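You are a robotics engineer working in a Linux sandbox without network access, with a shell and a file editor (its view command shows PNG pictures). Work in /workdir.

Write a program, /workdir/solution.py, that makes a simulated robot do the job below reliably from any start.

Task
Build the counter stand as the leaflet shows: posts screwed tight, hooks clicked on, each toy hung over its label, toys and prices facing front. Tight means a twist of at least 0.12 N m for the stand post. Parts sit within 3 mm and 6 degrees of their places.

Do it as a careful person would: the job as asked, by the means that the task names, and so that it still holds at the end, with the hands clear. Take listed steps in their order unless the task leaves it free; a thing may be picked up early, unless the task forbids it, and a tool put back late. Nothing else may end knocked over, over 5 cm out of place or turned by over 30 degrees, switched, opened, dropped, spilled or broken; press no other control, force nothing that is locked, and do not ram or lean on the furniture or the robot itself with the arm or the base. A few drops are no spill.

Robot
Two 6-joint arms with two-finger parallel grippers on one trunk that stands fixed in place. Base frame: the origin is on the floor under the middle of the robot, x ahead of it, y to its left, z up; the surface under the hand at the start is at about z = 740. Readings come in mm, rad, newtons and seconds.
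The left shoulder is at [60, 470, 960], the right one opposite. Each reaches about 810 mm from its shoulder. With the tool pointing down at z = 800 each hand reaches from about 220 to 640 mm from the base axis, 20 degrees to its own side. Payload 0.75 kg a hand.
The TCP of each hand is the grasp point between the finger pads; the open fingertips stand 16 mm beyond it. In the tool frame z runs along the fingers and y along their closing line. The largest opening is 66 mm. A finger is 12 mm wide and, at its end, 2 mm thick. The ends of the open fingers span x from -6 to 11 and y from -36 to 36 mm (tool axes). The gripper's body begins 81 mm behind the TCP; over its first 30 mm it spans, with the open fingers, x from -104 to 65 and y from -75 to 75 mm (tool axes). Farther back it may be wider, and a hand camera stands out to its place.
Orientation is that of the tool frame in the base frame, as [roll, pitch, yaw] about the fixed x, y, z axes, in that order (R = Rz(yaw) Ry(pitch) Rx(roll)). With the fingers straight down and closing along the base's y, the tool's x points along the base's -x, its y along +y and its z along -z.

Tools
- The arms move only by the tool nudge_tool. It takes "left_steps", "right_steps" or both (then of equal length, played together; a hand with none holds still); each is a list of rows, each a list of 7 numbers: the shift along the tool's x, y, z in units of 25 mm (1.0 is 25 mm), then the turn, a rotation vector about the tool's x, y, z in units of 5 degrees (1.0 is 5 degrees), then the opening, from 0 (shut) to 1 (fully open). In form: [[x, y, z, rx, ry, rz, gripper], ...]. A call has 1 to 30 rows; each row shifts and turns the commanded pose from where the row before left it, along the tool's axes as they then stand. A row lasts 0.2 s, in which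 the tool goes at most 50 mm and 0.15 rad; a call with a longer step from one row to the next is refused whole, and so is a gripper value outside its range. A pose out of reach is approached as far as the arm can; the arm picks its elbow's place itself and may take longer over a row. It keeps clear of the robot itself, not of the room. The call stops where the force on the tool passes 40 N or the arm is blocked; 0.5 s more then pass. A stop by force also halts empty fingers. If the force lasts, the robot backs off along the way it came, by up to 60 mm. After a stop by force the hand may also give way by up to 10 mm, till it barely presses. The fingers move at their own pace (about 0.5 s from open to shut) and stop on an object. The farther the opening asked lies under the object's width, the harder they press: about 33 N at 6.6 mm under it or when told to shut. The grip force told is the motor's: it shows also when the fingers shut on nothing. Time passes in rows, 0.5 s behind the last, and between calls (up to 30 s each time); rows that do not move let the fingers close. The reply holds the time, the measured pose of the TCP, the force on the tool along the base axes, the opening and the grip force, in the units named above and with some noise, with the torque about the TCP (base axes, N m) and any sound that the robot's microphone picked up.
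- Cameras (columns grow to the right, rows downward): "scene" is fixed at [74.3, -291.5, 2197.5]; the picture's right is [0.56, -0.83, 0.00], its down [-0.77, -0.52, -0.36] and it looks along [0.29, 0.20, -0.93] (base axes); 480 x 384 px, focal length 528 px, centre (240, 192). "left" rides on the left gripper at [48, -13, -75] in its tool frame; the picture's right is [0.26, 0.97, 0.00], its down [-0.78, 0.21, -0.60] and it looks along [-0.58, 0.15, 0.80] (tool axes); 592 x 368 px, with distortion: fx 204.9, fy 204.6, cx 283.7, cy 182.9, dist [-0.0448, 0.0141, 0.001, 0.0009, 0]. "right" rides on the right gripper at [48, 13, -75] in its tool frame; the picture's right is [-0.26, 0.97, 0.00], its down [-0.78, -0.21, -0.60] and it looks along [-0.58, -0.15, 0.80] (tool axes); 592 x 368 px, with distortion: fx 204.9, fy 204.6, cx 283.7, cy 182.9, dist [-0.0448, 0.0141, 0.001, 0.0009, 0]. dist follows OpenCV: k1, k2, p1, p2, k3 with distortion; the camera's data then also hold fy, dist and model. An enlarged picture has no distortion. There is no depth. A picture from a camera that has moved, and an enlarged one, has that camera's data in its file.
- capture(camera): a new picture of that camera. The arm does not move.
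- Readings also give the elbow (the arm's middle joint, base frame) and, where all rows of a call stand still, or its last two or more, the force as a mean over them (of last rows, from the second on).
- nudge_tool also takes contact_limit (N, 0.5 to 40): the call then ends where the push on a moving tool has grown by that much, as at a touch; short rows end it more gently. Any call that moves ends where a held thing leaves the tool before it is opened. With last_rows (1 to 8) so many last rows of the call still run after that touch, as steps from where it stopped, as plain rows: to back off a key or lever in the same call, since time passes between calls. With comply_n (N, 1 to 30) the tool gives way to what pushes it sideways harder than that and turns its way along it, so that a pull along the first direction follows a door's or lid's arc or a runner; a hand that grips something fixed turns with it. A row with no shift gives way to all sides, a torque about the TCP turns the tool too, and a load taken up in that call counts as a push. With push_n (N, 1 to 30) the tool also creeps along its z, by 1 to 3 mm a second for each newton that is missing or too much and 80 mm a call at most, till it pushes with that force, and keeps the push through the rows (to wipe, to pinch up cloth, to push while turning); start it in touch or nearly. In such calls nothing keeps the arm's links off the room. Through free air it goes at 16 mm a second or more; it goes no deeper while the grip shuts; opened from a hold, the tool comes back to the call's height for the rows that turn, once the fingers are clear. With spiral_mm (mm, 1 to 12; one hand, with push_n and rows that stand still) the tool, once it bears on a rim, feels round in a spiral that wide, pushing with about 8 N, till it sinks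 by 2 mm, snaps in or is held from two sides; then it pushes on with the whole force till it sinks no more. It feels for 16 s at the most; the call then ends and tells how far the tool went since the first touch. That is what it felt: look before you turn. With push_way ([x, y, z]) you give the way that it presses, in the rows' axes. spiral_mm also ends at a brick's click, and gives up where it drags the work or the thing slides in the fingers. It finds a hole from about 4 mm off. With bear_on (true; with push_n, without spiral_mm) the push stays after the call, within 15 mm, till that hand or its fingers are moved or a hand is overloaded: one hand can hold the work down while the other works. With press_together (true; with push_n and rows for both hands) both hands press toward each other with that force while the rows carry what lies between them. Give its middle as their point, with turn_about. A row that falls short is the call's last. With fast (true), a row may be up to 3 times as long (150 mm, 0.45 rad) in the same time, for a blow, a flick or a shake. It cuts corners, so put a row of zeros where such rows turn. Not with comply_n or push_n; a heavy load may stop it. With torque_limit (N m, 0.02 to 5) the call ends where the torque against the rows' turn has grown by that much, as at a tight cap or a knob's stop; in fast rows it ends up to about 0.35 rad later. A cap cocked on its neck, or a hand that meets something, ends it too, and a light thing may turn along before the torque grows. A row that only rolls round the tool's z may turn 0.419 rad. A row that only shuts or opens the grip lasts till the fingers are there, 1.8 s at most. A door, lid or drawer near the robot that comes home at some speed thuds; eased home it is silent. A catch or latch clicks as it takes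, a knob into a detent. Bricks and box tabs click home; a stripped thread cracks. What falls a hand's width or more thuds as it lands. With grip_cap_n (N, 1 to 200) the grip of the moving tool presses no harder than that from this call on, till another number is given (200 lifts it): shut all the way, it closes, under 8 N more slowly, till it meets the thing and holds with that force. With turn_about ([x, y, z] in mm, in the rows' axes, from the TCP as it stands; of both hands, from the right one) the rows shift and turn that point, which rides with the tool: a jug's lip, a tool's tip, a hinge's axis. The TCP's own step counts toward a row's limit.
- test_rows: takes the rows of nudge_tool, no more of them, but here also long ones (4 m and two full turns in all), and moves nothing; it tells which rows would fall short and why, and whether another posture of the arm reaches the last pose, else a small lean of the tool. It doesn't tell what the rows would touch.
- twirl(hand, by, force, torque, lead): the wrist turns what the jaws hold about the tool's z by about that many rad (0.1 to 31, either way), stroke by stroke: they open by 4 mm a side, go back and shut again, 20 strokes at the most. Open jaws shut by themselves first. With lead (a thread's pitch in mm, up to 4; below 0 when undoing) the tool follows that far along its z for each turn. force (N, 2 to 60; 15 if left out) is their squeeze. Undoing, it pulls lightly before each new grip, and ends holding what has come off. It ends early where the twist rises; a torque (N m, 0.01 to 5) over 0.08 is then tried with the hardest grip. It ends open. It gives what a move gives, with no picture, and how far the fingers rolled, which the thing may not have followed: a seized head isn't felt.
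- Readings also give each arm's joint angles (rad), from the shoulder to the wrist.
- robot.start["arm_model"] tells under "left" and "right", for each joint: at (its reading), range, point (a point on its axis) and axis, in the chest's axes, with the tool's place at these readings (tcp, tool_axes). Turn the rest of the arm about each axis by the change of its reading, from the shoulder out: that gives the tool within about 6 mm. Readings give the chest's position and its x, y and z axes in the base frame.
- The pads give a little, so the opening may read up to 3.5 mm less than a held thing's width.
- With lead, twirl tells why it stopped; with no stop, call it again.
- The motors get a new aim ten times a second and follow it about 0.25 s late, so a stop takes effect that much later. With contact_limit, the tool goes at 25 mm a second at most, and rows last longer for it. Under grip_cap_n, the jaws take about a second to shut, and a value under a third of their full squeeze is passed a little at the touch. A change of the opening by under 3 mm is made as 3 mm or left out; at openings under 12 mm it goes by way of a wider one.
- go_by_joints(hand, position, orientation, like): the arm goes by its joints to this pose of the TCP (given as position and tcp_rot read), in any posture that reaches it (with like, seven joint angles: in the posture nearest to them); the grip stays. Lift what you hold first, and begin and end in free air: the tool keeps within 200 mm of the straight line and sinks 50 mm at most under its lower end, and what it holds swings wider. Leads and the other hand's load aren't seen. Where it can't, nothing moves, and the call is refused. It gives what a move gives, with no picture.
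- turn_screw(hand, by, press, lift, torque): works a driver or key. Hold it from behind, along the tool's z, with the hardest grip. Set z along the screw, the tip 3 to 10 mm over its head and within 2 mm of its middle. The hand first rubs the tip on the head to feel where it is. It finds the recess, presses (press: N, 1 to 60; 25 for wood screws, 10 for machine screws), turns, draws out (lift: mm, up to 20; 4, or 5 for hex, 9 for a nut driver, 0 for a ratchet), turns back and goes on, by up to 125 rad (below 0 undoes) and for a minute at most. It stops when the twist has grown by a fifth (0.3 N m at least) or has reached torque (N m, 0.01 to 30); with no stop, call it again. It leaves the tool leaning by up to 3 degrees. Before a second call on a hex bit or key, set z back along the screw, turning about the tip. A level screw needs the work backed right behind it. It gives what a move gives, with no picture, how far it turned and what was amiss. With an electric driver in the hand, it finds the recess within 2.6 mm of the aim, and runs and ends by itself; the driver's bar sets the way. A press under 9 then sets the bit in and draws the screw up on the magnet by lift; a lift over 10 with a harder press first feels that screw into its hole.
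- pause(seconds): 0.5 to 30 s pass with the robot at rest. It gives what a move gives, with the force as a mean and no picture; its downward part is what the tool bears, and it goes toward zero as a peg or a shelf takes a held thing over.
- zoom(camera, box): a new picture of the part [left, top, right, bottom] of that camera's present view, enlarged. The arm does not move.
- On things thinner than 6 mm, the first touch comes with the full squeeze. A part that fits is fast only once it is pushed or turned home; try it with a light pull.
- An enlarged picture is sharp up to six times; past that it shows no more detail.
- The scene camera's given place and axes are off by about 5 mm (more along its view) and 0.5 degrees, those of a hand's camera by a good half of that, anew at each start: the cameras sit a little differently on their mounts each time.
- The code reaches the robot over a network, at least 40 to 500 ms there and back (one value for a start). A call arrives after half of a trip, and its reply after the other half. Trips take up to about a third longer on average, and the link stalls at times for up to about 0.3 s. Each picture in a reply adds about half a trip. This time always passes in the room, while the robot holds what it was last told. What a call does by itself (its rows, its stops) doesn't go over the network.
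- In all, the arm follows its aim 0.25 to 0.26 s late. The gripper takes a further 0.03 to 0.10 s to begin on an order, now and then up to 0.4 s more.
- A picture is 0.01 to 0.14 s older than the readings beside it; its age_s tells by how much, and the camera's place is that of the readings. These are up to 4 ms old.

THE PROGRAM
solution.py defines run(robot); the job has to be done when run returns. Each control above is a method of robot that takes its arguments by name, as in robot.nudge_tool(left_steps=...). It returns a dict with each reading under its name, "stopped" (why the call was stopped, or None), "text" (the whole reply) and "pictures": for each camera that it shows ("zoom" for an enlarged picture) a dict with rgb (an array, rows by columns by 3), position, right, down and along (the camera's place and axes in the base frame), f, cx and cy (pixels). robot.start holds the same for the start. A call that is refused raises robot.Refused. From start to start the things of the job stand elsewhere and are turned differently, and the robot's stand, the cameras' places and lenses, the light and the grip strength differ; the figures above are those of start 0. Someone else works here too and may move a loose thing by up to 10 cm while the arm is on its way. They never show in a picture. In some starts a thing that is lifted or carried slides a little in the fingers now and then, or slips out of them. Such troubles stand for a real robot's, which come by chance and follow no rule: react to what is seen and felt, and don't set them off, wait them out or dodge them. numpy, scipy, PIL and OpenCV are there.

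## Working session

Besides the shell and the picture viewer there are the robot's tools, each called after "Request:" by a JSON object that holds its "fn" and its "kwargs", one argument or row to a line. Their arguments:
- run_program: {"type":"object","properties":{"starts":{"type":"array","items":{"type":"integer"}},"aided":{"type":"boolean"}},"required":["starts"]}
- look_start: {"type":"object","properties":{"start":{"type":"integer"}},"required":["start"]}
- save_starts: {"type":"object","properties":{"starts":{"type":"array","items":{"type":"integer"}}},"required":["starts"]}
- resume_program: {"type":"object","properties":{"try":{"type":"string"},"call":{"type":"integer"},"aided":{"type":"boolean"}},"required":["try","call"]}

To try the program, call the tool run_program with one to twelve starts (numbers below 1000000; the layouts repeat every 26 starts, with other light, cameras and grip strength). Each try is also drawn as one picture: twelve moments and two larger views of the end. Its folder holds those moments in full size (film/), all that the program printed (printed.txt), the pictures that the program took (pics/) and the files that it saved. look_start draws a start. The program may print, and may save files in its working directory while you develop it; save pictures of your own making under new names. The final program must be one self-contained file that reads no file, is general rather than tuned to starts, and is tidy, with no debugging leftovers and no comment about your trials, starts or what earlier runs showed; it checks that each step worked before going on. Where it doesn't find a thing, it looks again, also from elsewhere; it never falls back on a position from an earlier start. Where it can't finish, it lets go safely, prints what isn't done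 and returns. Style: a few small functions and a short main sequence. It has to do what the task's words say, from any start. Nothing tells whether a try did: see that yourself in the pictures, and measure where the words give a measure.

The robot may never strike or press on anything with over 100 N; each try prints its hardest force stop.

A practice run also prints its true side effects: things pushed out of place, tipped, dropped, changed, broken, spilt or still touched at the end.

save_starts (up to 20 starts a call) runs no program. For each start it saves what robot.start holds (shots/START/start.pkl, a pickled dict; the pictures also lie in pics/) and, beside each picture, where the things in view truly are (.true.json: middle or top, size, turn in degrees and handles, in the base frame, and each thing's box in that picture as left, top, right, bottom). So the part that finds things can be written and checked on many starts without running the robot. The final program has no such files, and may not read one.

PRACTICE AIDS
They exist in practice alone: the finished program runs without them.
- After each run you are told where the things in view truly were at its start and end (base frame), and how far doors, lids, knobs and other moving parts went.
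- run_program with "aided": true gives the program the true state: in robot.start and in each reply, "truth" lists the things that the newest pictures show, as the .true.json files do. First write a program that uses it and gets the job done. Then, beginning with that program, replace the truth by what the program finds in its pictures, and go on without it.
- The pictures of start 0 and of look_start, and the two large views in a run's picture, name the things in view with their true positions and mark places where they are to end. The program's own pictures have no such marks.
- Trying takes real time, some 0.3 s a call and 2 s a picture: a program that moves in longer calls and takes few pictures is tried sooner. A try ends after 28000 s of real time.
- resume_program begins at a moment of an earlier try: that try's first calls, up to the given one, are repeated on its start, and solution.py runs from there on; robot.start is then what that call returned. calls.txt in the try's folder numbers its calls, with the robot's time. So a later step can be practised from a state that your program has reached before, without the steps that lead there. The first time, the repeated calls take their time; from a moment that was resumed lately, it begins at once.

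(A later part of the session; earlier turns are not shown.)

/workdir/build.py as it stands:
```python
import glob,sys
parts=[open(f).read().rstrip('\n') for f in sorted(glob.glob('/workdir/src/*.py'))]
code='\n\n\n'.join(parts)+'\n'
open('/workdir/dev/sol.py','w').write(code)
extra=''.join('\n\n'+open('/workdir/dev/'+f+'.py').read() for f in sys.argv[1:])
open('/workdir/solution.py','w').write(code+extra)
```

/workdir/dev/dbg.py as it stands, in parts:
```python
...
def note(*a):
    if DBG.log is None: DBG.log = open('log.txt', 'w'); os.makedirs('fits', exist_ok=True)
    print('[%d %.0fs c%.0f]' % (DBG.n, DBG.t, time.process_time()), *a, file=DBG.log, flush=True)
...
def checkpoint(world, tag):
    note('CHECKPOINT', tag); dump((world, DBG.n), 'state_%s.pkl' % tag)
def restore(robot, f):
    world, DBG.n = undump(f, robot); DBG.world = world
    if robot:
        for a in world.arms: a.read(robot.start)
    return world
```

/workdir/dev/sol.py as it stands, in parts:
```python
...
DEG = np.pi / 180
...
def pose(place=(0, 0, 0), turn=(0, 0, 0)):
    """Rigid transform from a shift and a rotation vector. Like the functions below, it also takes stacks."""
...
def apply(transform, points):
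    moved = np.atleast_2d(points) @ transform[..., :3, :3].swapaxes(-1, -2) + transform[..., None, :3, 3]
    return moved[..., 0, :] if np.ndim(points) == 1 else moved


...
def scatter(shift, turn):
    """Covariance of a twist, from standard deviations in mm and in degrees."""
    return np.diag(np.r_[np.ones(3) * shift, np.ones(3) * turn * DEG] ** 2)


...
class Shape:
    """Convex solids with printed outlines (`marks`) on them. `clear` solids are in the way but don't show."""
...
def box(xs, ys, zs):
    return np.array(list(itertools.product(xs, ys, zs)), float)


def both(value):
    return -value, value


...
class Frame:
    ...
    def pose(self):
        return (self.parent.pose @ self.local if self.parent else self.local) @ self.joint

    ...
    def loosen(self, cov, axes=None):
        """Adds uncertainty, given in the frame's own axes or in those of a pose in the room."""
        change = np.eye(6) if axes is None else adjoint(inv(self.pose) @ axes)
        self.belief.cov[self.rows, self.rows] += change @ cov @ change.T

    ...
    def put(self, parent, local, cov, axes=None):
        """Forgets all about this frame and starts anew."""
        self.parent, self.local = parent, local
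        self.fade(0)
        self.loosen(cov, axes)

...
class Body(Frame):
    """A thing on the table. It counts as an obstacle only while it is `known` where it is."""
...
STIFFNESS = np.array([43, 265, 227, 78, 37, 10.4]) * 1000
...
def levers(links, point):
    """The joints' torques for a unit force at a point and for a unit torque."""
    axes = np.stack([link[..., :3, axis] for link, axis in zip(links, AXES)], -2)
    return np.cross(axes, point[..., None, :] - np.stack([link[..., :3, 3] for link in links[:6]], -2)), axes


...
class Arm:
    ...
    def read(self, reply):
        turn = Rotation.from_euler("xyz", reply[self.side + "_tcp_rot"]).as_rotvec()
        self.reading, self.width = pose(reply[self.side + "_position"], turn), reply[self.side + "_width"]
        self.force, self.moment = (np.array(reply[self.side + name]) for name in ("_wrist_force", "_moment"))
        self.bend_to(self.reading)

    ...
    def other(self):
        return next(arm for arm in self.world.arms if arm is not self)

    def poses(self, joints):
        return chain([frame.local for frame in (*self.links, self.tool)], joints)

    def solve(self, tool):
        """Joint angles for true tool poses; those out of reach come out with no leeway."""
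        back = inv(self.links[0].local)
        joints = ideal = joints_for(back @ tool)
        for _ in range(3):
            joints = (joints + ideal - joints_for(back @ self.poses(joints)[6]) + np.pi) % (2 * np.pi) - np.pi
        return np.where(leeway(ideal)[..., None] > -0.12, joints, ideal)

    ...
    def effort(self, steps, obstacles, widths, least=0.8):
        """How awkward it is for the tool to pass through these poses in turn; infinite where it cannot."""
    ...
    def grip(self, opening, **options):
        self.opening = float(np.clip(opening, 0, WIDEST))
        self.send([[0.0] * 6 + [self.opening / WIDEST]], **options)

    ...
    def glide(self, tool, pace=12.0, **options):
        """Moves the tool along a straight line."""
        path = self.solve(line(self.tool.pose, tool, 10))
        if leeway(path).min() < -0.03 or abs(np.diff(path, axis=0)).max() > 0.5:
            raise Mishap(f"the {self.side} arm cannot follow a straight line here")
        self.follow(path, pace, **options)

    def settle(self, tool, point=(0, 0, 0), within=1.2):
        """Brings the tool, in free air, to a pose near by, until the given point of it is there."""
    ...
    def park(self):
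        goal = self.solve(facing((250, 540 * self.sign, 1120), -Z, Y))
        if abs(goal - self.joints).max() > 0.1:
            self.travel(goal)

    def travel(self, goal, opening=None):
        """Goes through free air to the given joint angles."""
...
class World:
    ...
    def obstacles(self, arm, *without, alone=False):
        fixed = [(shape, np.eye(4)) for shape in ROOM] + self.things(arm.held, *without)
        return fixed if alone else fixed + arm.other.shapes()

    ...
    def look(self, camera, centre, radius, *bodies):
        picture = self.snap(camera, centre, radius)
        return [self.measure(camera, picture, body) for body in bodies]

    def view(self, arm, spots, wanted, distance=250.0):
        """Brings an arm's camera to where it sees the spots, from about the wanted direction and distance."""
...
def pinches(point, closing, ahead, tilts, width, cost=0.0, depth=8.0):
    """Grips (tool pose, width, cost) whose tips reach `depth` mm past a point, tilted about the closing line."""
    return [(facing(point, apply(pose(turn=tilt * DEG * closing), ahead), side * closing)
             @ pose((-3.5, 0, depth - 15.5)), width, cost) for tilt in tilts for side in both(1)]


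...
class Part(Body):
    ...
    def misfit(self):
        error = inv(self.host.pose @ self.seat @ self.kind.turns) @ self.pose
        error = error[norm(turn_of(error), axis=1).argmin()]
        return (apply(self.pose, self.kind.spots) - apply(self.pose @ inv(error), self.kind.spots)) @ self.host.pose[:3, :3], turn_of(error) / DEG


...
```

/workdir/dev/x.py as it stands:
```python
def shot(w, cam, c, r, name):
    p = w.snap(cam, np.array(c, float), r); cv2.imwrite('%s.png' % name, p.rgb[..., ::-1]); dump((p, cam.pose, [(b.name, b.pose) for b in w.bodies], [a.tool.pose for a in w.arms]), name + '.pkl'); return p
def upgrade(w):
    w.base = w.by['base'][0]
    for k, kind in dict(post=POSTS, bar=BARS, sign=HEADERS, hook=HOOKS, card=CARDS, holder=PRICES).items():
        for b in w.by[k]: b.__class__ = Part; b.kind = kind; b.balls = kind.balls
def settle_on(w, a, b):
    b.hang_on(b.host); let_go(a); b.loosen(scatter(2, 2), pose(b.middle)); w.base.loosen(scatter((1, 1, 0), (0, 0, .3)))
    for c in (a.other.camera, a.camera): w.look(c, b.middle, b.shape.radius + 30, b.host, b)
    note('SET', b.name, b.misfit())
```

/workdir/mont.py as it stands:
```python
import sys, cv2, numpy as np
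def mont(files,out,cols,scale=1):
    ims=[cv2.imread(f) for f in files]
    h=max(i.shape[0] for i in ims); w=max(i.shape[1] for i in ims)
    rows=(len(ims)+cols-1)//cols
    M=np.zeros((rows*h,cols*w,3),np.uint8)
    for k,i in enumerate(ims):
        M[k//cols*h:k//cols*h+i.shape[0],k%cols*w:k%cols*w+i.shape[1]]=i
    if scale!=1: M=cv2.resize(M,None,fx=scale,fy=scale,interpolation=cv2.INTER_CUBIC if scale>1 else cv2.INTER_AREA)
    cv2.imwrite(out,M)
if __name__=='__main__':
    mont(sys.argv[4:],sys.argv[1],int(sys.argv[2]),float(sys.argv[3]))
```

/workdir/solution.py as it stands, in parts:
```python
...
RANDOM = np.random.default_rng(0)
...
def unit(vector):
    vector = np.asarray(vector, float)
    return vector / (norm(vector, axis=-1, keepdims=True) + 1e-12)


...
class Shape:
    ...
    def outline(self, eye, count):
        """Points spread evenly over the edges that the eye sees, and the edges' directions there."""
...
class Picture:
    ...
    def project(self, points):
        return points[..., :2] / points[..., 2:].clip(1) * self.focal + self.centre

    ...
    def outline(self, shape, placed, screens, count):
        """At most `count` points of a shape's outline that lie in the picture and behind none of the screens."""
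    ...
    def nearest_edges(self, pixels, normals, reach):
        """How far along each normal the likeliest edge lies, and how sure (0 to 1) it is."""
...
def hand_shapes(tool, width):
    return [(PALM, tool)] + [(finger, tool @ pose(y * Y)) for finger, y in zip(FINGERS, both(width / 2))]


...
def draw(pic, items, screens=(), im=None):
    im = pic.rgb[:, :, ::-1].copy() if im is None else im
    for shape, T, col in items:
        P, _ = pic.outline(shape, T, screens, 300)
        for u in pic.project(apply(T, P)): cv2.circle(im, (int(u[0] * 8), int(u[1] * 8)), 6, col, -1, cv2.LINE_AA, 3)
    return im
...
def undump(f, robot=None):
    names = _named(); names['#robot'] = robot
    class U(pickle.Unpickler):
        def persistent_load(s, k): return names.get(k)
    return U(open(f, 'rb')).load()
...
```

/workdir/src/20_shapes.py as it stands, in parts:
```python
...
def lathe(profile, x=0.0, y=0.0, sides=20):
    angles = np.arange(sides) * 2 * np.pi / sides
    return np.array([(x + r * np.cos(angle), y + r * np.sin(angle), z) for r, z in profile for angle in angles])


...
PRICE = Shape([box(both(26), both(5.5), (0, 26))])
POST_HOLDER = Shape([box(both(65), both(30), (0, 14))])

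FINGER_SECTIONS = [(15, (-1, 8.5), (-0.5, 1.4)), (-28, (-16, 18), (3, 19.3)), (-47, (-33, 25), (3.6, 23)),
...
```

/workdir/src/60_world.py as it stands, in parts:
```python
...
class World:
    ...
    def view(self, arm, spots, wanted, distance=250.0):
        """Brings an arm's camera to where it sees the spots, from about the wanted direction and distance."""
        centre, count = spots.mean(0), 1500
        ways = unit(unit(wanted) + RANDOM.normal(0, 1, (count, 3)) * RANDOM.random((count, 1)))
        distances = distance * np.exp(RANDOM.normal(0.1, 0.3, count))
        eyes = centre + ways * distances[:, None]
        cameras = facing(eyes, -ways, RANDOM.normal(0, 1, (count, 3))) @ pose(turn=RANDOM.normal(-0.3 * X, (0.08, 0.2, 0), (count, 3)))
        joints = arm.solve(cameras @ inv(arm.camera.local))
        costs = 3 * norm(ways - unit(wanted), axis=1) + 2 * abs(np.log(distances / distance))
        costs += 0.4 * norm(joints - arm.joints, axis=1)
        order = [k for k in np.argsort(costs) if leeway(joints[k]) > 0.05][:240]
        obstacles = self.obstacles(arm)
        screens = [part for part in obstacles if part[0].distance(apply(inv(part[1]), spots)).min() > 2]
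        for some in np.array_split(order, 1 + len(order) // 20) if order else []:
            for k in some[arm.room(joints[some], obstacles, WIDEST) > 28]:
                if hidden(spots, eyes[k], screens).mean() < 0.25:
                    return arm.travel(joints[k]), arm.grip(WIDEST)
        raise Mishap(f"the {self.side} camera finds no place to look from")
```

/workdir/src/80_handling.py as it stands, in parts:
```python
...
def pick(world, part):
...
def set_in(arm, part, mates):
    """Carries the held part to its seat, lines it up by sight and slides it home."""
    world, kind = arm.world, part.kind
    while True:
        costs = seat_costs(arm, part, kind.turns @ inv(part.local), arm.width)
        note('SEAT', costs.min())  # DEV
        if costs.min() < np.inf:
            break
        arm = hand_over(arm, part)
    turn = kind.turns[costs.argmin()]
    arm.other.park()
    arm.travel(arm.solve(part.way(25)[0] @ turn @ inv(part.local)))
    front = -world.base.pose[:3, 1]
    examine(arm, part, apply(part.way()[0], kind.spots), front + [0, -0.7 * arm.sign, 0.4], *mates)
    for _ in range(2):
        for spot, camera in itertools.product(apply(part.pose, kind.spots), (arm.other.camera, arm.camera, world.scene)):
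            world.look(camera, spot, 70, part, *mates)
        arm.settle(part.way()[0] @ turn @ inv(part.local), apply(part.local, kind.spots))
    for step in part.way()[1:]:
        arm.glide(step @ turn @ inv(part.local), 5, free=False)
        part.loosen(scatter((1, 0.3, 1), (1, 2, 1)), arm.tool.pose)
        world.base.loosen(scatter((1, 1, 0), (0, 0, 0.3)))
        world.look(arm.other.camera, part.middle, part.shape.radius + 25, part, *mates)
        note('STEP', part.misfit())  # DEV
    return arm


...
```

```bash
cd /workdir
cat >> src/80_handling.py <<'EOF'


def press(arm, part, point, forces):
    """Pushes a point of a part straight down with the shut fingertips."""
    world = arm.world
    ways = [pose(point, yaw * DEG * Z) @ grip for yaw in (0, 90) for grip, _, _ in pinches(0 * Z, Y, -Z, range(-45, 46, 15), 0, 0, 0)]
    ways = np.array([pose(point) @ pose(turn=lean * DEG * way[:3, 0] * [1, 1, 0]) @ pose(-np.array(point)) @ way for way in ways for lean in (-25, 0, 25)])
    tools = part.pose @ ways
    costs = arm.effort([pose(40 * Z) @ tools, pose(7 * Z) @ tools], world.obstacles(arm, alone=True), 0) + 8 * (1 + tools[:, 2, 2])
    way = ways[costs.argmin()]
    note('PRESS', costs.min(), way[:3, :3].T.round(2).tolist())  # DEV
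    arm.travel(arm.solve(pose(40 * Z) @ part.pose @ way))
    arm.grip(0)
    arm.settle(pose(8 * Z) @ part.pose @ way)
    world.look(arm.camera, apply(part.pose, point), 70, part)
    arm.settle(pose(8 * Z) @ part.pose @ way)
    tool = part.pose @ way
    lever = levers(arm.poses(arm.solve(tool)), apply(part.pose, point))[0]
    for force in forces:
        arm.glide(tool, 5, free=False, push=-force * lever[:, 2] / STIFFNESS)
        part.loosen(scatter(1, 1)); world.look(arm.other.camera, part.middle, 80, part.host, part); note('PUSH', force, arm.force, part.misfit())  # DEV
    arm.glide(pose(40 * Z) @ tool, free=False)
EOF
cat > dev/e6.py <<'EOF'
def run(robot):
    w = restore(robot, '/workdir/runs/021_start5/state_bar.pkl'); L, R = w.arms; upgrade(w)
    for b in (*w.by['post'], *w.by['bar']): b.put(w.base, getattr(b, 'seat', pose((-172, 42, 12))), scatter(.2, .1))
    for a, c, n in ((L, (445, 420, 755), 'cr'), (R, (565, -285, 755), 'hr')):
        a.other.park(); c = np.array(c, float)
        for k, way in enumerate([(0, 0, 1), (-1, 0, .7), (0, a.sign, .7)]): w.view(a, c[None], way, 240); shot(w, a.camera, c, 120, n + str(k))
    checkpoint(w, 'racks'); bar = w.by['bar'][0]
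    b = w.by['hook'][1]; b.host, b.seat = bar, pose((127.5, -11.75, 22))
    a = set_in(pick(w, b), b, [bar]); settle_on(w, a, b); checkpoint(w, 'hook')
    press(a, b, (0, 0, 3), (0, 5, 10, 15, 20, 26)); checkpoint(w, 'pressed')
EOF
sed -i "s/note('STEP', part.misfit())/note('STEP', *[m.round(1).tolist() for m in part.misfit()], arm.force)/" src/80_handling.py; python build.py dbg x e6
```

```text
(no output)
```

Request:
{"fn": "resume_program", "kwargs": {
  "try": "021_start5",
  "call": 524
}}

```text
start 5: the program crashed; ended at 1155 s after 35 calls; force stops 0; side effects: ps hook2 is still touched; picture: runs/023_start5/film.png
truly, at the start (base frame, mm): stand base middle [525.0, 50.0, 752.0], turned -90.0 degrees; hook bar middle [410.0, 50.0, 765.0], turned -90.0 degrees; yellow toy card middle [592.0, 489.0, 751.0], turned -10.0 degrees; blue toy card middle [269.0, 470.0, 751.0], turned 88.0 degrees; green toy card middle [666.0, 324.0, 751.0], turned 69.0 degrees; pink toy card middle [458.0, 490.0, 755.0], turned -112.0 degrees; price ticket holder middle [285.0, -294.0, 753.0], turned -50.0 degrees; price ticket holder middle [463.0, -347.0, 753.0], turned -50.0 degrees; price ticket holder middle [454.0, -262.0, 753.0], turned 33.0 degrees; price ticket holder middle [274.0, -98.0, 753.0], turned -94.0 degrees; header sign middle [322.0, 50.0, 770.0], turned -90.0 degrees; stand post middle [585.0, 413.0, 864.0], turned -90.0 degrees; stand post middle [585.0, 337.0, 864.0], turned -90.0 degrees; display hook middle [587.0, -162.0, 750.0], turned 164.0 degrees; display hook middle [556.0, -262.0, 782.0], turned -90.0 degrees; display hook middle [556.0, -308.0, 782.0], turned -90.0 degrees
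truly, at the end (base frame, mm): stand base middle [524.0, 50.0, 752.0], turned -90.0 degrees; hook bar middle [564.0, 50.0, 917.0], turned -90.0 degrees; yellow toy card middle [592.0, 489.0, 751.0], turned -10.0 degrees; blue toy card middle [269.0, 470.0, 751.0], turned 88.0 degrees; green toy card middle [666.0, 324.0, 751.0], turned 69.0 degrees; pink toy card middle [458.0, 490.0, 755.0], turned -112.0 degrees; price ticket holder middle [285.0, -294.0, 753.0], turned -50.0 degrees; price ticket holder middle [463.0, -347.0, 753.0], turned -50.0 degrees; price ticket holder middle [454.0, -262.0, 753.0], turned 33.0 degrees; price ticket holder middle [274.0, -98.0, 753.0], turned -94.0 degrees; header sign middle [322.0, 50.0, 770.0], turned -90.0 degrees; stand post middle [567.0, -122.0, 862.0], turned 132.0 degrees; stand post middle [566.0, 222.0, 862.0], turned -90.0 degrees; display hook middle [587.0, -162.0, 750.0], turned 164.0 degrees; display hook middle [516.0, -77.0, 969.0], turned -90.0 degrees; display hook middle [556.0, -308.0, 782.0], turned -90.0 degrees
Traceback (most recent call last):
  File "solution.py", line 1279, in run
    a = set_in(pick(w, b), b, [bar]); settle_on(w, a, b); checkpoint(w, 'hook')
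  File "solution.py", line 1111, in set_in
    examine(arm, part, apply(part.way()[0], kind.spots), front + [0, -0.7 * arm.sign, 0.4], *mates)
    ~~~~~~~^^^^^^^^^^^^^^^^^^^^^^^^^^^^^^^^^^^^^^^^^^^^^^^^^^^^^^^^^^^^^^^^^^^^^^^^^^^^^^^^^^^^^^^^
  File "solution.py", line 1091, in examine
    world.view(arm.other, np.array(spots), way, 120 + part.shape.radius)
    ~~~~~~~~~~^^^^^^^^^^^^^^^^^^^^^^^^^^^^^^^^^^^^^^^^^^^^^^^^^^^^^^^^^^
  File "solution.py", line 861, in view
    raise Mishap(f"the {self.side} camera finds no place to look from")
                        ^^^^^^^^^
AttributeError: 'World' object has no attribute 'side'
```

```bash
cd /workdir && ./lg 023 '[A-Z]{3}' 175 | grep -v 'share 0.00' | tail -50;  python mont.py tmp/a.png 3 .8 runs/023_start5/[ch]r?.png
```

```text
[546 1121s c1] CHECKPOINT racks
[546 1121s c5] PICK hook1 1 0 0 57 3.1752834193001602 2.0200341240002855 29
[558 1151s c5] SEAT 1.2832794328524437
```

View /workdir/tmp/a.png

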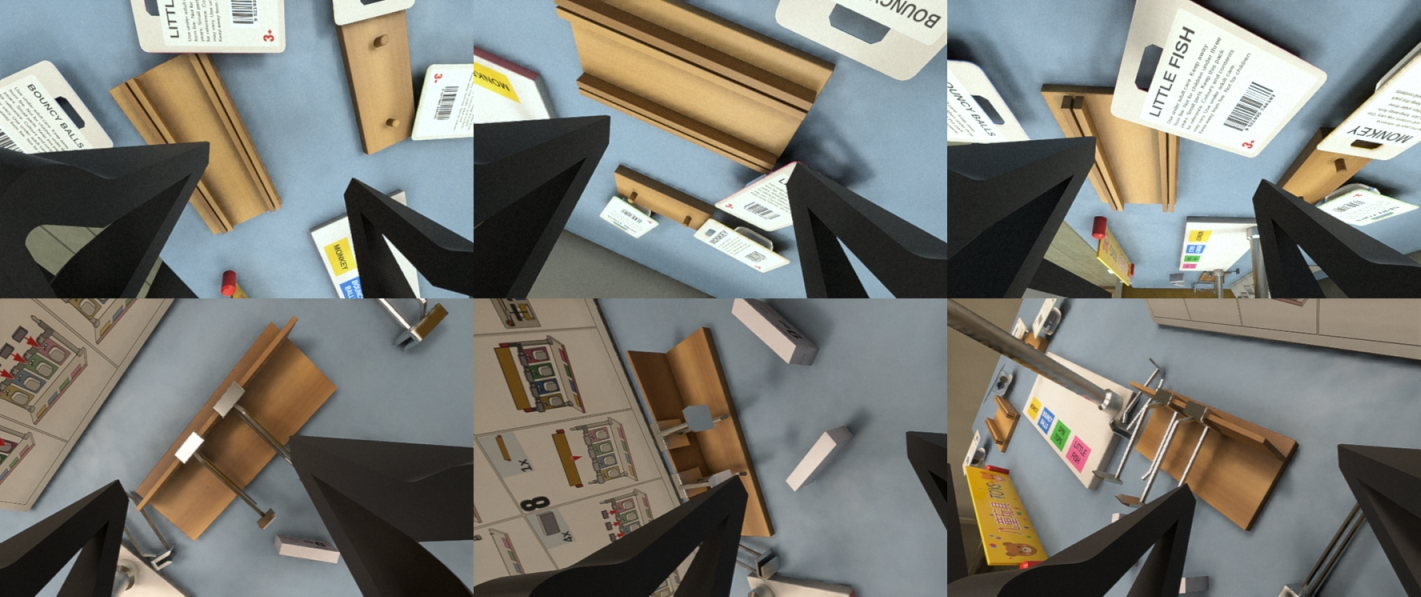

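```bash
cd /workdir && sed -i 's/spots)).min() > 2\]/spots)).min() > 7]/; s/the {self.side} camera finds/the {arm.side} camera finds/' src/60_world.py && cat > dev/metro.py <<'EOF'
import sys; sys.path.insert(0,'/workdir')
from solution import *
def load(fs): return [undump(f) for f in fs]
def back(s,u,z):
    p,C=s[:2]; d=C[:3,:3]@np.r_[(np.array(u)-p.centre)/p.focal,1]; return C[:3,3]+d*(z-C[2,3])/d[2]
def score(shots,make,x,sig):
    sh,T=make(*x); tot=0
    for p,C,_,tools in shots:
        scr=[(s,inv(C)@P) for t in tools for s,P in hand_shapes(t,66)[1:]]
        P=inv(C)@T; pts,ways=p.outline(sh,P,scr,300)
        if len(pts)<5: continue
        px=p.project(apply(P,pts)); n=unit(p.project(apply(P,pts+.1*ways))-px)[:,::-1]*[1,-1]
        o,s=p.nearest_edges(px,n,int(2*sig+1)); tot+=np.mean(np.minimum(2*s,1)/(1+(o/sig)**2))
    return tot/len(shots)
def opt(shots,make,x,steps,n=500):
    x=np.array(x,float); steps=np.array(steps,float)
    for sig in (4,2,1):
        b=score(shots,make,x,sig)
        for i in range(n):
            y=x+steps*sig/2*RANDOM.normal(0,1,len(x))*(RANDOM.random(len(x))<.25); s=score(shots,make,y,sig)
            if s>b: b,x=s,y
        print(sig,round(b,2),x.round(1))
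    sh,T=make(*x); return np.hstack([draw(p,[(sh,inv(C)@T,(0,255,0))]) for p,C,*_ in shots])
EOF
python build.py dbg x e6; cat > tmp/m.py <<'EOF'
sys_=__import__('sys'); sys_.path.insert(0,'/workdir/dev')
from metro import *
c=load(['runs/023_start5/cr%d.pkl'%k for k in range(3)]); h=load(['runs/023_start5/hr%d.pkl'%k for k in range(3)])
f=lambda u,k=0,r=0:(np.array(u)/.8-[592*k,368*r])
for u in [(110,90),(283,205),(222,233)]: print(back(c[0],f(u),748))
for u in [(122,86),(136,80),(228,231),(238,226),(187,56),(207,55)]: print('rail',back(c[0],f(u),758))
print(back(c[2],f((1042,106),2),740),back(c[2],f((1042,86),2),748))
for u in [(336,377),(194,539),(140,497)]: print(back(h[0],f(u,0,1),748))
for u in [(296,319),(125,518)]: print('wall',back(h[0],f(u,0,1),776))
print(back(h[2],f((1246,529),2,1),748),back(h[2],f((1294,444),2,1),748),back(h[2],f((1299,451),2,1),740))
EOF
python tmp/m.py
```

```text
[345.31 473.11 748.  ]
[439.06 295.73 748.  ]
[353.63 295.63 748.  ]
rail [360.23 470.05 758.  ]
rail [373.32 469.42 758.  ]
rail [365.18 300.   758.  ]
rail [379.05 300.53 758.  ]
rail [421.52 468.42 758.  ]
rail [437.05 462.97 758.  ]
[334.19 452.46 740.  ] [347.1  478.05 748.  ]
[ 539.71 -380.2   748.  ]
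[ 533.58 -191.85  748.  ]
[ 600.99 -188.74  748.  ]
wall [ 592.59 -376.94  776.  ]
wall [ 596.4  -174.79  776.  ]
[ 533.58 -379.75  748.  ] [ 605.43 -378.99  748.  ] [ 604.04 -380.98  740.  ]
```

```bash
cd /workdir && cat > tmp/m.py <<'EOF'
sys_=__import__('sys'); sys_.path.insert(0,'/workdir/dev')
from metro import *
c=load(['runs/023_start5/cr%d.pkl'%k for k in range(3)]); h=load(['runs/023_start5/hr%d.pkl'%k for k in range(3)])
def cr(x,y,a,L,W,t,r1,r2,w,g,H): return Shape([box(both(L),both(W),(0,t))]+[box(both(L),(r+s*g,r+s*w),(t-.5,H)) for r in (r1,r2) for s in (1,-1)]),pose((x,y,740),a*DEG*Z)
def hr(x,y,a,L,W,t,r,w,H): return Shape([box(both(L),both(W),(0,t)),box(both(L),(r-w,r+w),(t-.5,H))]),pose((x,y,740),a*DEG*Z)
a=opt(c,cr,[393,386,-88,90,43,8,-25,36,7,1.3,18],[1.5,1.5,.7,1.5,1.5,1.5,1.5,1.5,1,.3,1.5])
b=opt(h,hr,[569,-286,-90,94,36,8,25,2,42],[1.5,1.5,.7,1.5,1.5,1.5,1.5,.4,2])
cv2.imwrite('tmp/a.png',cv2.resize(np.vstack([a,b]),None,fx=.8,fy=.8,interpolation=cv2.INTER_AREA))
EOF
python tmp/m.py
```

```text
4 0.83 [398.1 387.2 -89.4  85.   40.7   9.9 -32.8  32.    7.    1.2  18.9]
2 0.85 [397.7 386.7 -90.2  85.9  41.6  10.8 -32.7  31.8   6.7   1.2  19.7]
1 0.79 [397.7 387.1 -90.   85.7  41.7  11.  -32.5  31.6   6.8   1.3  19.7]
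4 0.84 [ 568.2 -286.   -90.1   91.3   32.6    9.    29.2    0.3   40.5]
2 0.8 [ 567.9 -285.4  -90.1   91.6   32.6    9.    29.2   -0.2   38.9]
1 0.72 [ 567.9 -285.2  -90.    92.    32.4    8.7   29.2   -0.2   39.1]
```

View /workdir/tmp/a.png

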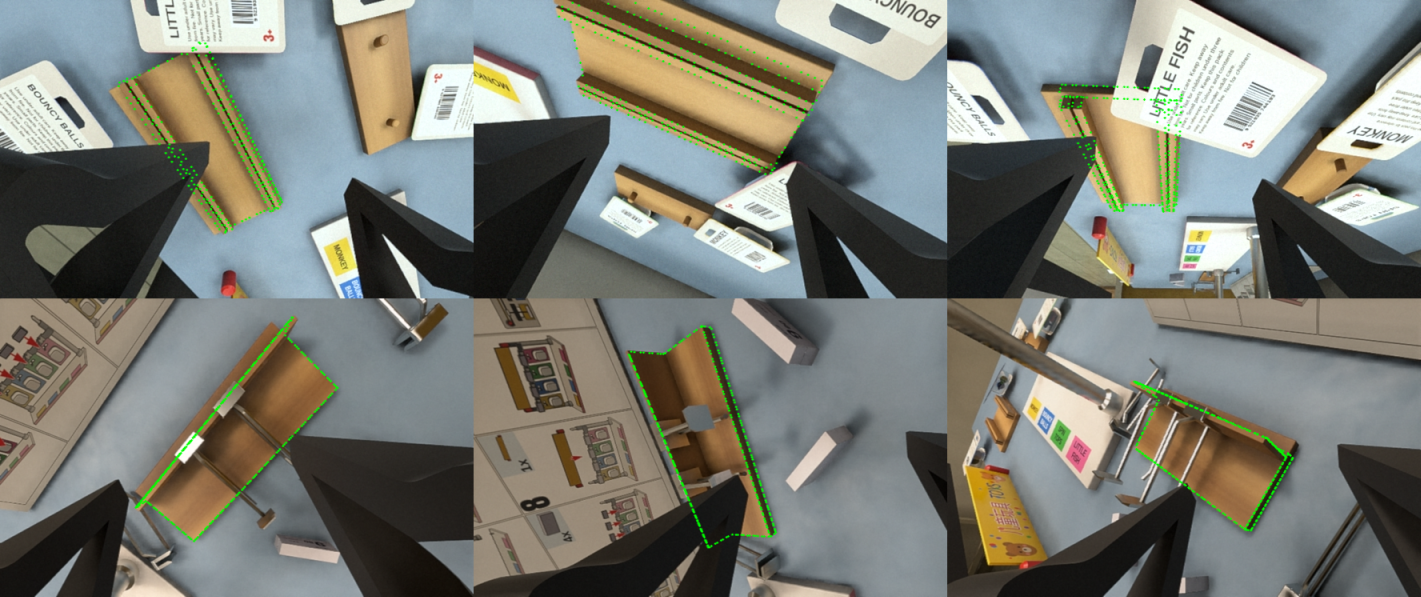

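```bash
cd /workdir && sed -i 's/\[393,386,-88,90,43,8,-25,36,7,1.3,18\]/[398,387,-90,86,50,10,-32,32,7,1.3,20]/; s/\[569,-286,-90,94,36,8,25,2,42\]/[580,-285,-90,92,45,9,14,1.75,40]/' tmp/m.py && sed -i 's/for sig in (4,2,1)/for sig in (2,1)/' dev/metro.py && python tmp/m.py; python - <<'EOF'
p='/workdir/dev/e6.py'; s=open(p).read().split('\n')
s=[s[0],s[1].replace('021_start5/state_bar','023_start5/state_racks'),"    bar = w.by['bar'][0]"]+s[7:]
open(p,'w').write('\n'.join(s))
EOF
python build.py dbg x e6
```

```text
2 0.77 [397.6 386.9 -90.1  86.   48.7  10.5 -32.3  32.    6.9   1.4  19.4]
1 0.72 [397.6 387.1 -90.1  86.   49.4  10.5 -32.4  31.8   6.8   1.3  19.6]
2 0.71 [ 581.1 -285.   -89.8   91.9   45.2    8.3   13.7    2.2   41.1]
1 0.63 [ 581.1 -284.8  -89.9   92.2   45.2    8.2   13.7    1.8   41.2]
```

Request:
{"fn": "resume_program", "kwargs": {
  "try": "023_start5",
  "call": 546
}}

```text
start 5: the program ran to its end; ended at 1202 s after 51 calls; force stops 0; side effects: none; picture: runs/024_start5/film.png
truly, at the start (base frame, mm): stand base middle [525.0, 50.0, 752.0], turned -90.0 degrees; hook bar middle [410.0, 50.0, 765.0], turned -90.0 degrees; yellow toy card middle [592.0, 489.0, 751.0], turned -10.0 degrees; blue toy card middle [269.0, 470.0, 751.0], turned 88.0 degrees; green toy card middle [666.0, 324.0, 751.0], turned 69.0 degrees; pink toy card middle [458.0, 490.0, 755.0], turned -112.0 degrees; price ticket holder middle [285.0, -294.0, 753.0], turned -50.0 degrees; price ticket holder middle [463.0, -347.0, 753.0], turned -50.0 degrees; price ticket holder middle [454.0, -262.0, 753.0], turned 33.0 degrees; price ticket holder middle [274.0, -98.0, 753.0], turned -94.0 degrees; header sign middle [322.0,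 50.0, 770.0], turned -90.0 degrees; stand post middle [585.0, 413.0, 864.0], turned -90.0 degrees; stand post middle [585.0, 337.0, 864.0], turned -90.0 degrees; display hook middle [587.0, -162.0, 750.0], turned 164.0 degrees; display hook middle [556.0, -262.0, 782.0], turned -90.0 degrees; display hook middle [556.0, -308.0, 782.0], turned -90.0 degrees
truly, at the end (base frame, mm): stand base middle [524.0, 50.0, 752.0], turned -90.0 degrees; hook bar middle [564.0, 50.0, 917.0], turned -90.0 degrees; yellow toy card middle [592.0, 489.0, 751.0], turned -10.0 degrees; blue toy card middle [269.0, 470.0, 751.0], turned 88.0 degrees; green toy card middle [666.0, 324.0, 751.0], turned 69.0 degrees; pink toy card middle [458.0, 490.0, 755.0], turned -112.0 degrees; price ticket holder middle [285.0, -294.0, 753.0], turned -50.0 degrees; price ticket holder middle [454.0, -262.0, 753.0], turned 33.0 degrees; price ticket holder middle [274.0, -98.0, 753.0], turned -94.0 degrees; header sign middle [322.0, 50.0, 770.0], turned -90.0 degrees; stand post middle [567.0, -122.0, 862.0], turned 132.0 degrees; stand post middle [566.0, 222.0, 862.0], turned -90.0 degrees; display hook middle [587.0, -162.0, 750.0], turned 164.0 degrees; display hook middle [516.0, -78.0, 918.0], turned -90.0 degrees; display hook middle [557.0, -308.0, 782.0], turned -90.0 degrees; display hook middle [560.0, -442.0, 762.0], turned 89.0 degrees
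```

```bash
cd /workdir && ./lg 024 '[A-Z]{3}' 175 | grep -v 'share 0.00' | tail -50
```

```text
[546 0s c6] PICK hook1 1 0 0 57 3.1752834193001602 2.0200341240002855 29
[556 1149s c6] SEAT 1.2464098830620323
[574 1174s c7] STEP [[-0.4, 1.8, 17.6]] [1.9, -0.8, 0.9] [-4.5 -6.2 -1.2]
[576 1177s c7] STEP [[-1.2, 1.3, 4.2]] [0.7, 0.2, 0.4] [3 4.5 1.3]
[580 1180s c8] SET hook1 (array([[1.16, 0.98, 1.01]]), array([2.3 , -3.49, 0.02]))
[580 1180s c8] CHECKPOINT hook
[580 1180s c8] PRESS 2.5234868440911367 [[0.11, 0.97, 0.24], [0.91, -0.0, -0.41], [-0.4, 0.26, -0.88]]
[586 1189s c8] PUSH 0 [2.1 1.1 2.3] (array([[0.43, 1.39, 1.04]]), array([1.71, -2.94, 0.26]))
[588 1191s c8] PUSH 5 [-0.3 -0.5 4.6] (array([[0.72, 1.44, 0.77]]), array([1.97, -2.59, 0.08]))
[589 1193s c8] TEXT ['heard: snap']
[590 1193s c8] PUSH 10 [-2.3 -3.8 9.3] (array([[0.62, 1.76, -0.29]]), array([2.52, -1.83, 0.32]))
[592 1195s c8] PUSH 15 [4.6 2 14] (array([[1.49, 1.86, -0.51]]), array([1.17, -2.32, 0.28]))
[594 1197s c8] PUSH 20 [4.5 3.4 17.1] (array([[1.9 , 1.96, -0.83]]), array([1.04, -2.48, 0.3]))
[596 1199s c8] PUSH 26 [5.3 3.6 22.9] (array([[1.92, 2.03, -0.66]]), array([1.17, -2.42, 0.41]))
[597 1202s c9] CHECKPOINT pressed
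```

View /workdir/tmp/a.png

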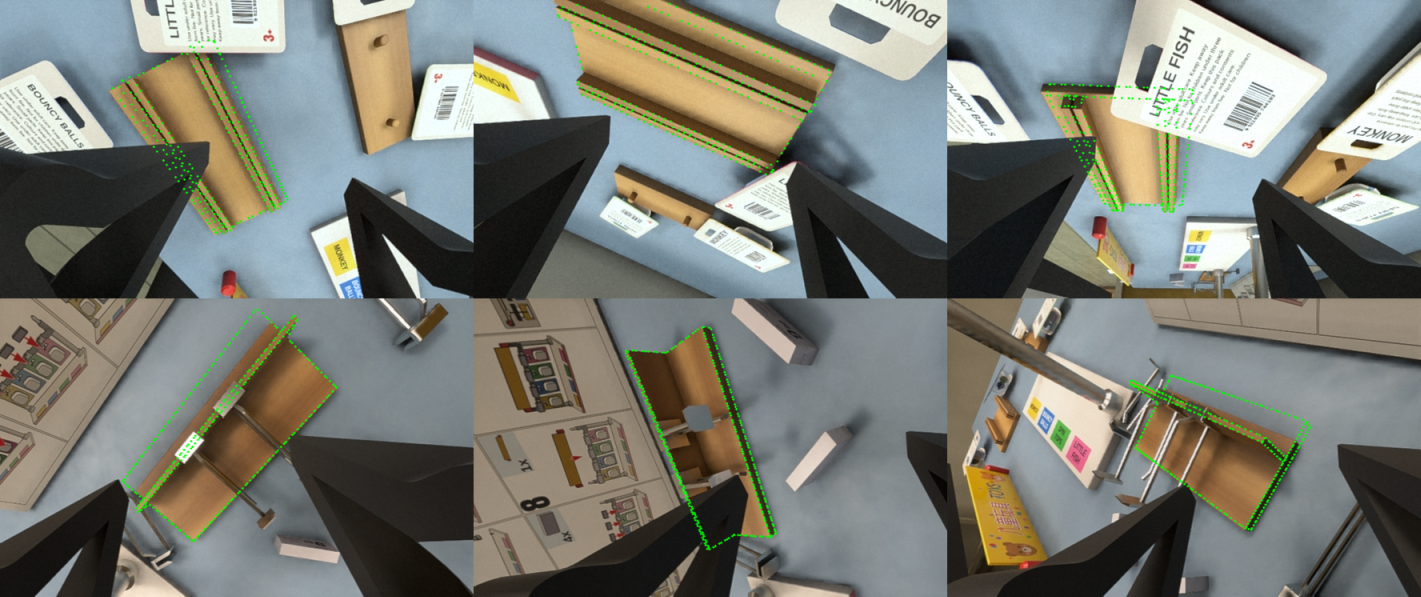

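```bash
cd /workdir && sed -i 's/\[580,-285,-90,92,45,9,14,1.75,40\]/[572.5,-285,-90,92,37,8,22,1.75,41]/; /^a=opt/d; /imwrite/d' tmp/m.py && python tmp/m.py; python - <<'EOF'
p='/workdir/src/20_shapes.py'; s=open(p).read()
s=s.replace('''POST_HOLDER = Shape([box(both(65), both(30), (0, 14))])
''','''POST_RACK = Shape([box(both(65), both(30), (0, 14)), *(lathe([(4, 13), (4, 26)], x) for x in both(38))])
HOOK_RACK = Shape([box(both(92), both(37), (0, 8)), box(both(92), (20.3, 23.8), (7, 41.5))])
CARD_RACK = Shape([box(both(86), both(49), (0, 10)),
                   *(box(both(86), (y + 1.3 * side, y + 7 * side), (9, 20)) for y in both(32) for side in both(1))])
POST_HOLDER = POST_RACK  # DEV
''')
open(p,'w').write(s)
EOF
cat > dev/e6.py <<'EOF'
def run(robot):
    w = restore(robot, '/workdir/runs/024_start5/state_pressed.pkl'); L, R = w.arms; upgrade(w)
    b = Body(w.belief, 'cr', CARD_RACK); b.put(None, pose((397.6, 387, 740), -90 * DEG * Z), scatter(1, 1)); b.known = True; w.bodies.append(b)
    h = w.by['hook'][1]; h.put(h.host, h.seat, scatter((1, .3, .3), (2, 1, 1)))
    b = w.by['card'][2]; b.host, b.seat = h, pose((0, -38, -14.2), 8 * DEG * X) @ pose(-47 * Z)
    a = pick(w, b); checkpoint(w, 'picked'); a = set_in(a, b, [h]); settle_on(w, a, b); checkpoint(w, 'card')
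    b = w.by['holder'][0]; b.host, b.seat = h, pose((0, -81.35, 11))
    a = set_in(pick(w, b), b, [h]); settle_on(w, a, b); checkpoint(w, 'price')
    press(a, b, (0, 0, 26), (0, 4, 8, 12, 16)); checkpoint(w, 'pressed')
EOF
python build.py dbg x e6
```

```text
2 0.79 [ 572.5 -285.3  -90.    91.9   37.1    8.6   22.5    1.9   41.4]
1 0.69 [ 572.5 -285.2  -90.    91.9   37.     8.5   22.4    1.9   41.2]
```

Request:
{"fn": "resume_program", "kwargs": {
  "try": "024_start5",
  "call": 597
}}

```text
start 5: the program ran to its end; ended at 1363 s after 97 calls; force stops 0; side effects: none; picture: runs/025_start5/film.png
truly, at the start (base frame, mm): stand base middle [525.0, 50.0, 752.0], turned -90.0 degrees; hook bar middle [410.0, 50.0, 765.0], turned -90.0 degrees; yellow toy card middle [592.0, 489.0, 751.0], turned -10.0 degrees; blue toy card middle [269.0, 470.0, 751.0], turned 88.0 degrees; green toy card middle [666.0, 324.0, 751.0], turned 69.0 degrees; pink toy card middle [458.0, 490.0, 755.0], turned -112.0 degrees; price ticket holder middle [285.0, -294.0, 753.0], turned -50.0 degrees; price ticket holder middle [463.0, -347.0, 753.0], turned -50.0 degrees; price ticket holder middle [454.0, -262.0, 753.0], turned 33.0 degrees; price ticket holder middle [274.0, -98.0, 753.0], turned -94.0 degrees; header sign middle [322.0, 50.0, 770.0], turned -90.0 degrees; stand post middle [585.0, 413.0, 864.0], turned -90.0 degrees; stand post middle [585.0, 337.0, 864.0], turned -90.0 degrees; display hook middle [587.0, -162.0, 750.0], turned 164.0 degrees; display hook middle [556.0, -262.0, 782.0], turned -90.0 degrees; display hook middle [556.0, -308.0, 782.0], turned -90.0 degrees
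truly, at the end (base frame, mm): stand base middle [524.0, 50.0, 752.0], turned -90.0 degrees; hook bar middle [564.0, 50.0, 917.0], turned -90.0 degrees; yellow toy card middle [592.0, 489.0, 751.0], turned -10.0 degrees; blue toy card middle [269.0, 470.0, 751.0], turned 88.0 degrees; green toy card middle [666.0, 324.0, 751.0], turned 69.0 degrees; pink toy card middle [512.0, -78.0, 853.0], turned -90.0 degrees; price ticket holder middle [285.0, -294.0, 753.0], turned -50.0 degrees; price ticket holder middle [463.0, -347.0, 753.0], turned -50.0 degrees; price ticket holder middle [454.0, -262.0, 753.0], turned 33.0 degrees; price ticket holder middle [472.0, -78.0, 940.0], turned -90.0 degrees; header sign middle [322.0, 50.0, 770.0], turned -90.0 degrees; stand post middle [567.0, -122.0, 862.0], turned 132.0 degrees; stand post middle [566.0, 222.0, 862.0], turned -90.0 degrees; display hook middle [587.0, -162.0, 750.0], turned 164.0 degrees; display hook middle [516.0, -78.0, 918.0], turned -90.0 degrees; display hook middle [557.0, -308.0, 782.0], turned -90.0 degrees
```

```bash
cd /workdir && ./lg 025 '[A-Z]{3}' 175 | grep -v 'share 0.00' | tail -50
```

```text
[597 0s c1] PICK card2 0 6 0 8 5.203963897746725 2.0561329788195732 80
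[614 1244s c1] CHECKPOINT picked
[614 1244s c1] SEAT 2.0879638585336915
[632 1274s c2] STEP [[-0.9, -38.8, 7.0]] [-0.3, 0.3, -0.5] [-1.3 0.7 -1.9]
[634 1276s c2] STEP [[-0.7, -29.5, 3.5]] [-0.4, 0.2, -0.1] [0.7 -0.3 -0.1]
[636 1280s c2] STEP [[0.4, 0.4, 3.4]] [-0.2, -0.3, -0.0] [5 -4.6 0]
[638 1281s c2] STEP [[0.1, 0.9, 1.6]] [0.0, -0.1, 0.0] [4 -3.1 -0.3]
[642 1286s c2] SET card2 (array([[0.13, -0.11, 1.56]]), array([-0.53, 0.65, 0.09]))
[642 1286s c2] CHECKPOINT card
[642 1286s c3] PICK holder0 1 0 0 36 3.8510626477836234 1.3991953789396083 36
[653 1310s c4] SEAT 1.3994134469817312
[669 1331s c4] STEP [[0.1, -0.4, 9.1]] [-0.0, 0.0, -0.3] [-0.3 1.5 -1.8]
[671 1333s c4] STEP [[-0.2, -0.4, 2.5]] [0.0, 0.2, -0.2] [-1.5 -0.1 -0.5]
[675 1336s c5] SET holder0 (array([[-0.39, -0.35, 2.53]]), array([0.71, 0.28, -0.02]))
[675 1336s c5] CHECKPOINT price
[675 1336s c5] PRESS 1.650917396614862 [[-0.0, -1.0, -0.0], [-0.91, 0.0, 0.42], [-0.42, 0.0, -0.91]]
[685 1353s c5] PUSH 0 [3.1 2 1.8] (array([[-0.25, -0.16, 1.86]]), array([0.77, 0.37, -0.06]))
[687 1355s c5] PUSH 4 [-3.1 -2.7 0.1] (array([[0.31, 0.59, 1.8]]), array([5.37, 1.8 , 0.12]))
[689 1357s c5] PUSH 8 [4.6 1.7 9.5] (array([[0.54, 0.07, 1.59]]), array([2.78, 0.51, 0.05]))
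[691 1359s c5] PUSH 12 [-1.6 -0.6 8.2] (array([[1.04, 0.56, 1.38]]), array([5.78, 1.39, 0.17]))
[693 1360s c5] PUSH 16 [4.7 3.8 13] (array([[1.07, 0.26, 1.46]]), array([4.11, 1.15, 0.15]))
[694 1363s c5] CHECKPOINT pressed
```

```bash
cd /workdir && python mont.py tmp/a.png 3 .8 $(ls runs/025_start5/fits/*card2.jpg | sed -n '2p;4p;16p') $(ls runs/025_start5/fits/*holder0.jpg | sed -n '5p;14p;20p')
```

```text
(no output)
```

View /workdir/tmp/a.png

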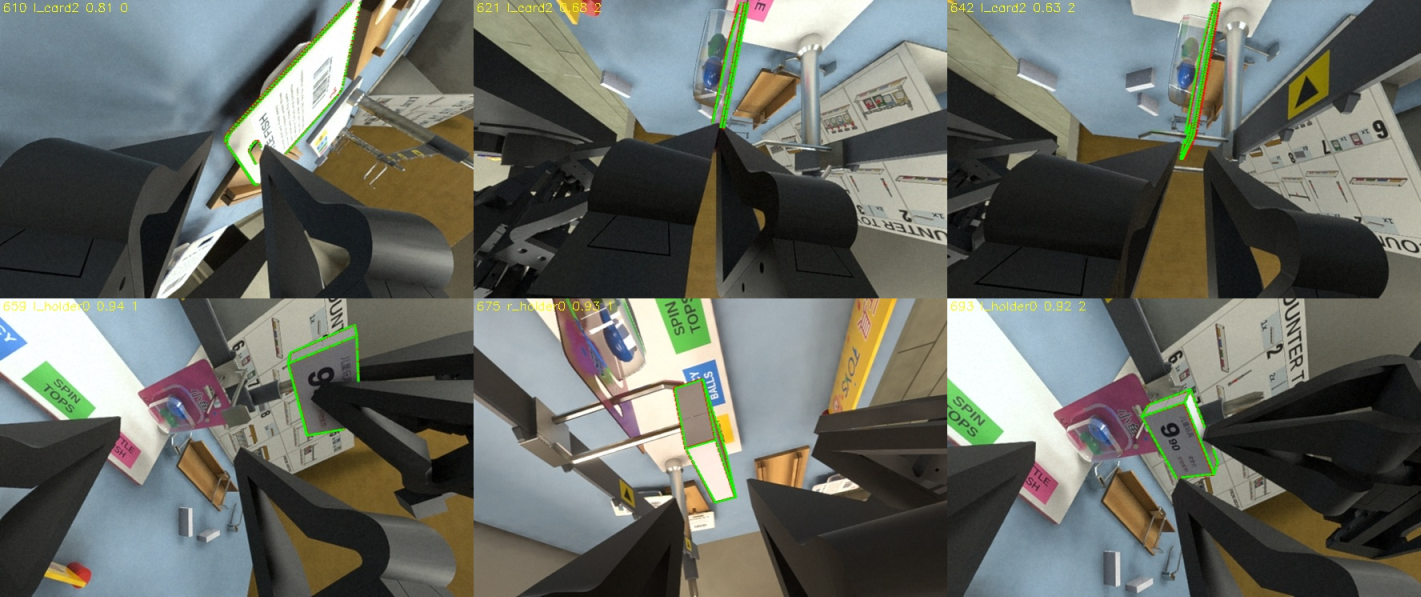

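```bash
cd /workdir
cat > dev/e6.py <<'EOF'
def run(robot):
    w = restore(robot, '/workdir/runs/025_start5/state_pressed.pkl'); L, R = w.arms; upgrade(w)
    b = w.by['holder'][0]; press(R, b, (0, 0, 26), (27,))
    b = w.by['sign'][0]; b.host, b.seat = w.base, pose((0, 42, 205))
    a = set_in(pick(w, b), b, w.by['post'] + w.by['bar']); settle_on(w, a, b); checkpoint(w, 'sign')
    for a, x in ((L, -172), (R, 172)):
        a.park(); w.view(a.other, apply(b.pose, [(x, 0, 0)]), (-1, -.5 * a.sign, .2), 220)
        press(a, b, (x, 0, 32), (0, 8, 16, 26)); shot(w, a.other.camera, apply(b.pose, (x, 0, 0)), 50, 'cap' + a.side)
EOF
python build.py dbg x e6
```

```text
(no output)
```

Request:
{"fn": "resume_program", "kwargs": {
  "try": "025_start5",
  "call": 694
}}

```text
start 5: the program ran to its end; ended at 1524 s after 99 calls; force stops 0; side effects: none; picture: runs/026_start5/film.png
truly, at the start (base frame, mm): stand base middle [525.0, 50.0, 752.0], turned -90.0 degrees; hook bar middle [410.0, 50.0, 765.0], turned -90.0 degrees; yellow toy card middle [592.0, 489.0, 751.0], turned -10.0 degrees; blue toy card middle [269.0, 470.0, 751.0], turned 88.0 degrees; green toy card middle [666.0, 324.0, 751.0], turned 69.0 degrees; pink toy card middle [458.0, 490.0, 755.0], turned -112.0 degrees; price ticket holder middle [285.0, -294.0, 753.0], turned -50.0 degrees; price ticket holder middle [463.0, -347.0, 753.0], turned -50.0 degrees; price ticket holder middle [454.0, -262.0, 753.0], turned 33.0 degrees; price ticket holder middle [274.0, -98.0, 753.0], turned -94.0 degrees; header sign middle [322.0, 50.0, 770.0], turned -90.0 degrees; stand post middle [585.0, 413.0, 864.0], turned -90.0 degrees; stand post middle [585.0, 337.0, 864.0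], turned -90.0 degrees; display hook middle [587.0, -162.0, 750.0], turned 164.0 degrees; display hook middle [556.0, -262.0, 782.0], turned -90.0 degrees; display hook middle [556.0, -308.0, 782.0], turned -90.0 degrees
truly, at the end (base frame, mm): stand base middle [524.0, 50.0, 752.0], turned -90.0 degrees; hook bar middle [564.0, 50.0, 917.0], turned -90.0 degrees; yellow toy card middle [592.0, 489.0, 751.0], turned -10.0 degrees; blue toy card middle [269.0, 470.0, 751.0], turned 88.0 degrees; green toy card middle [666.0, 324.0, 751.0], turned 69.0 degrees; pink toy card middle [512.0, -78.0, 853.0], turned -90.0 degrees; price ticket holder middle [285.0, -294.0, 753.0], turned -50.0 degrees; price ticket holder middle [463.0, -347.0, 753.0], turned -50.0 degrees; price ticket holder middle [454.0, -262.0, 753.0], turned 33.0 degrees; price ticket holder middle [472.0, -78.0, 940.0], turned -90.0 degrees; header sign middle [565.0, 50.0, 977.0], turned -90.0 degrees; stand post middle [566.0, -122.0, 862.0], turned 132.0 degrees; stand post middle [566.0, 222.0, 862.0], turned -90.0 degrees; display hook middle [587.0, -162.0, 750.0], turned 164.0 degrees; display hook middle [516.0, -78.0, 918.0], turned -90.0 degrees; display hook middle [557.0, -308.0, 782.0], turned -90.0 degrees
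```

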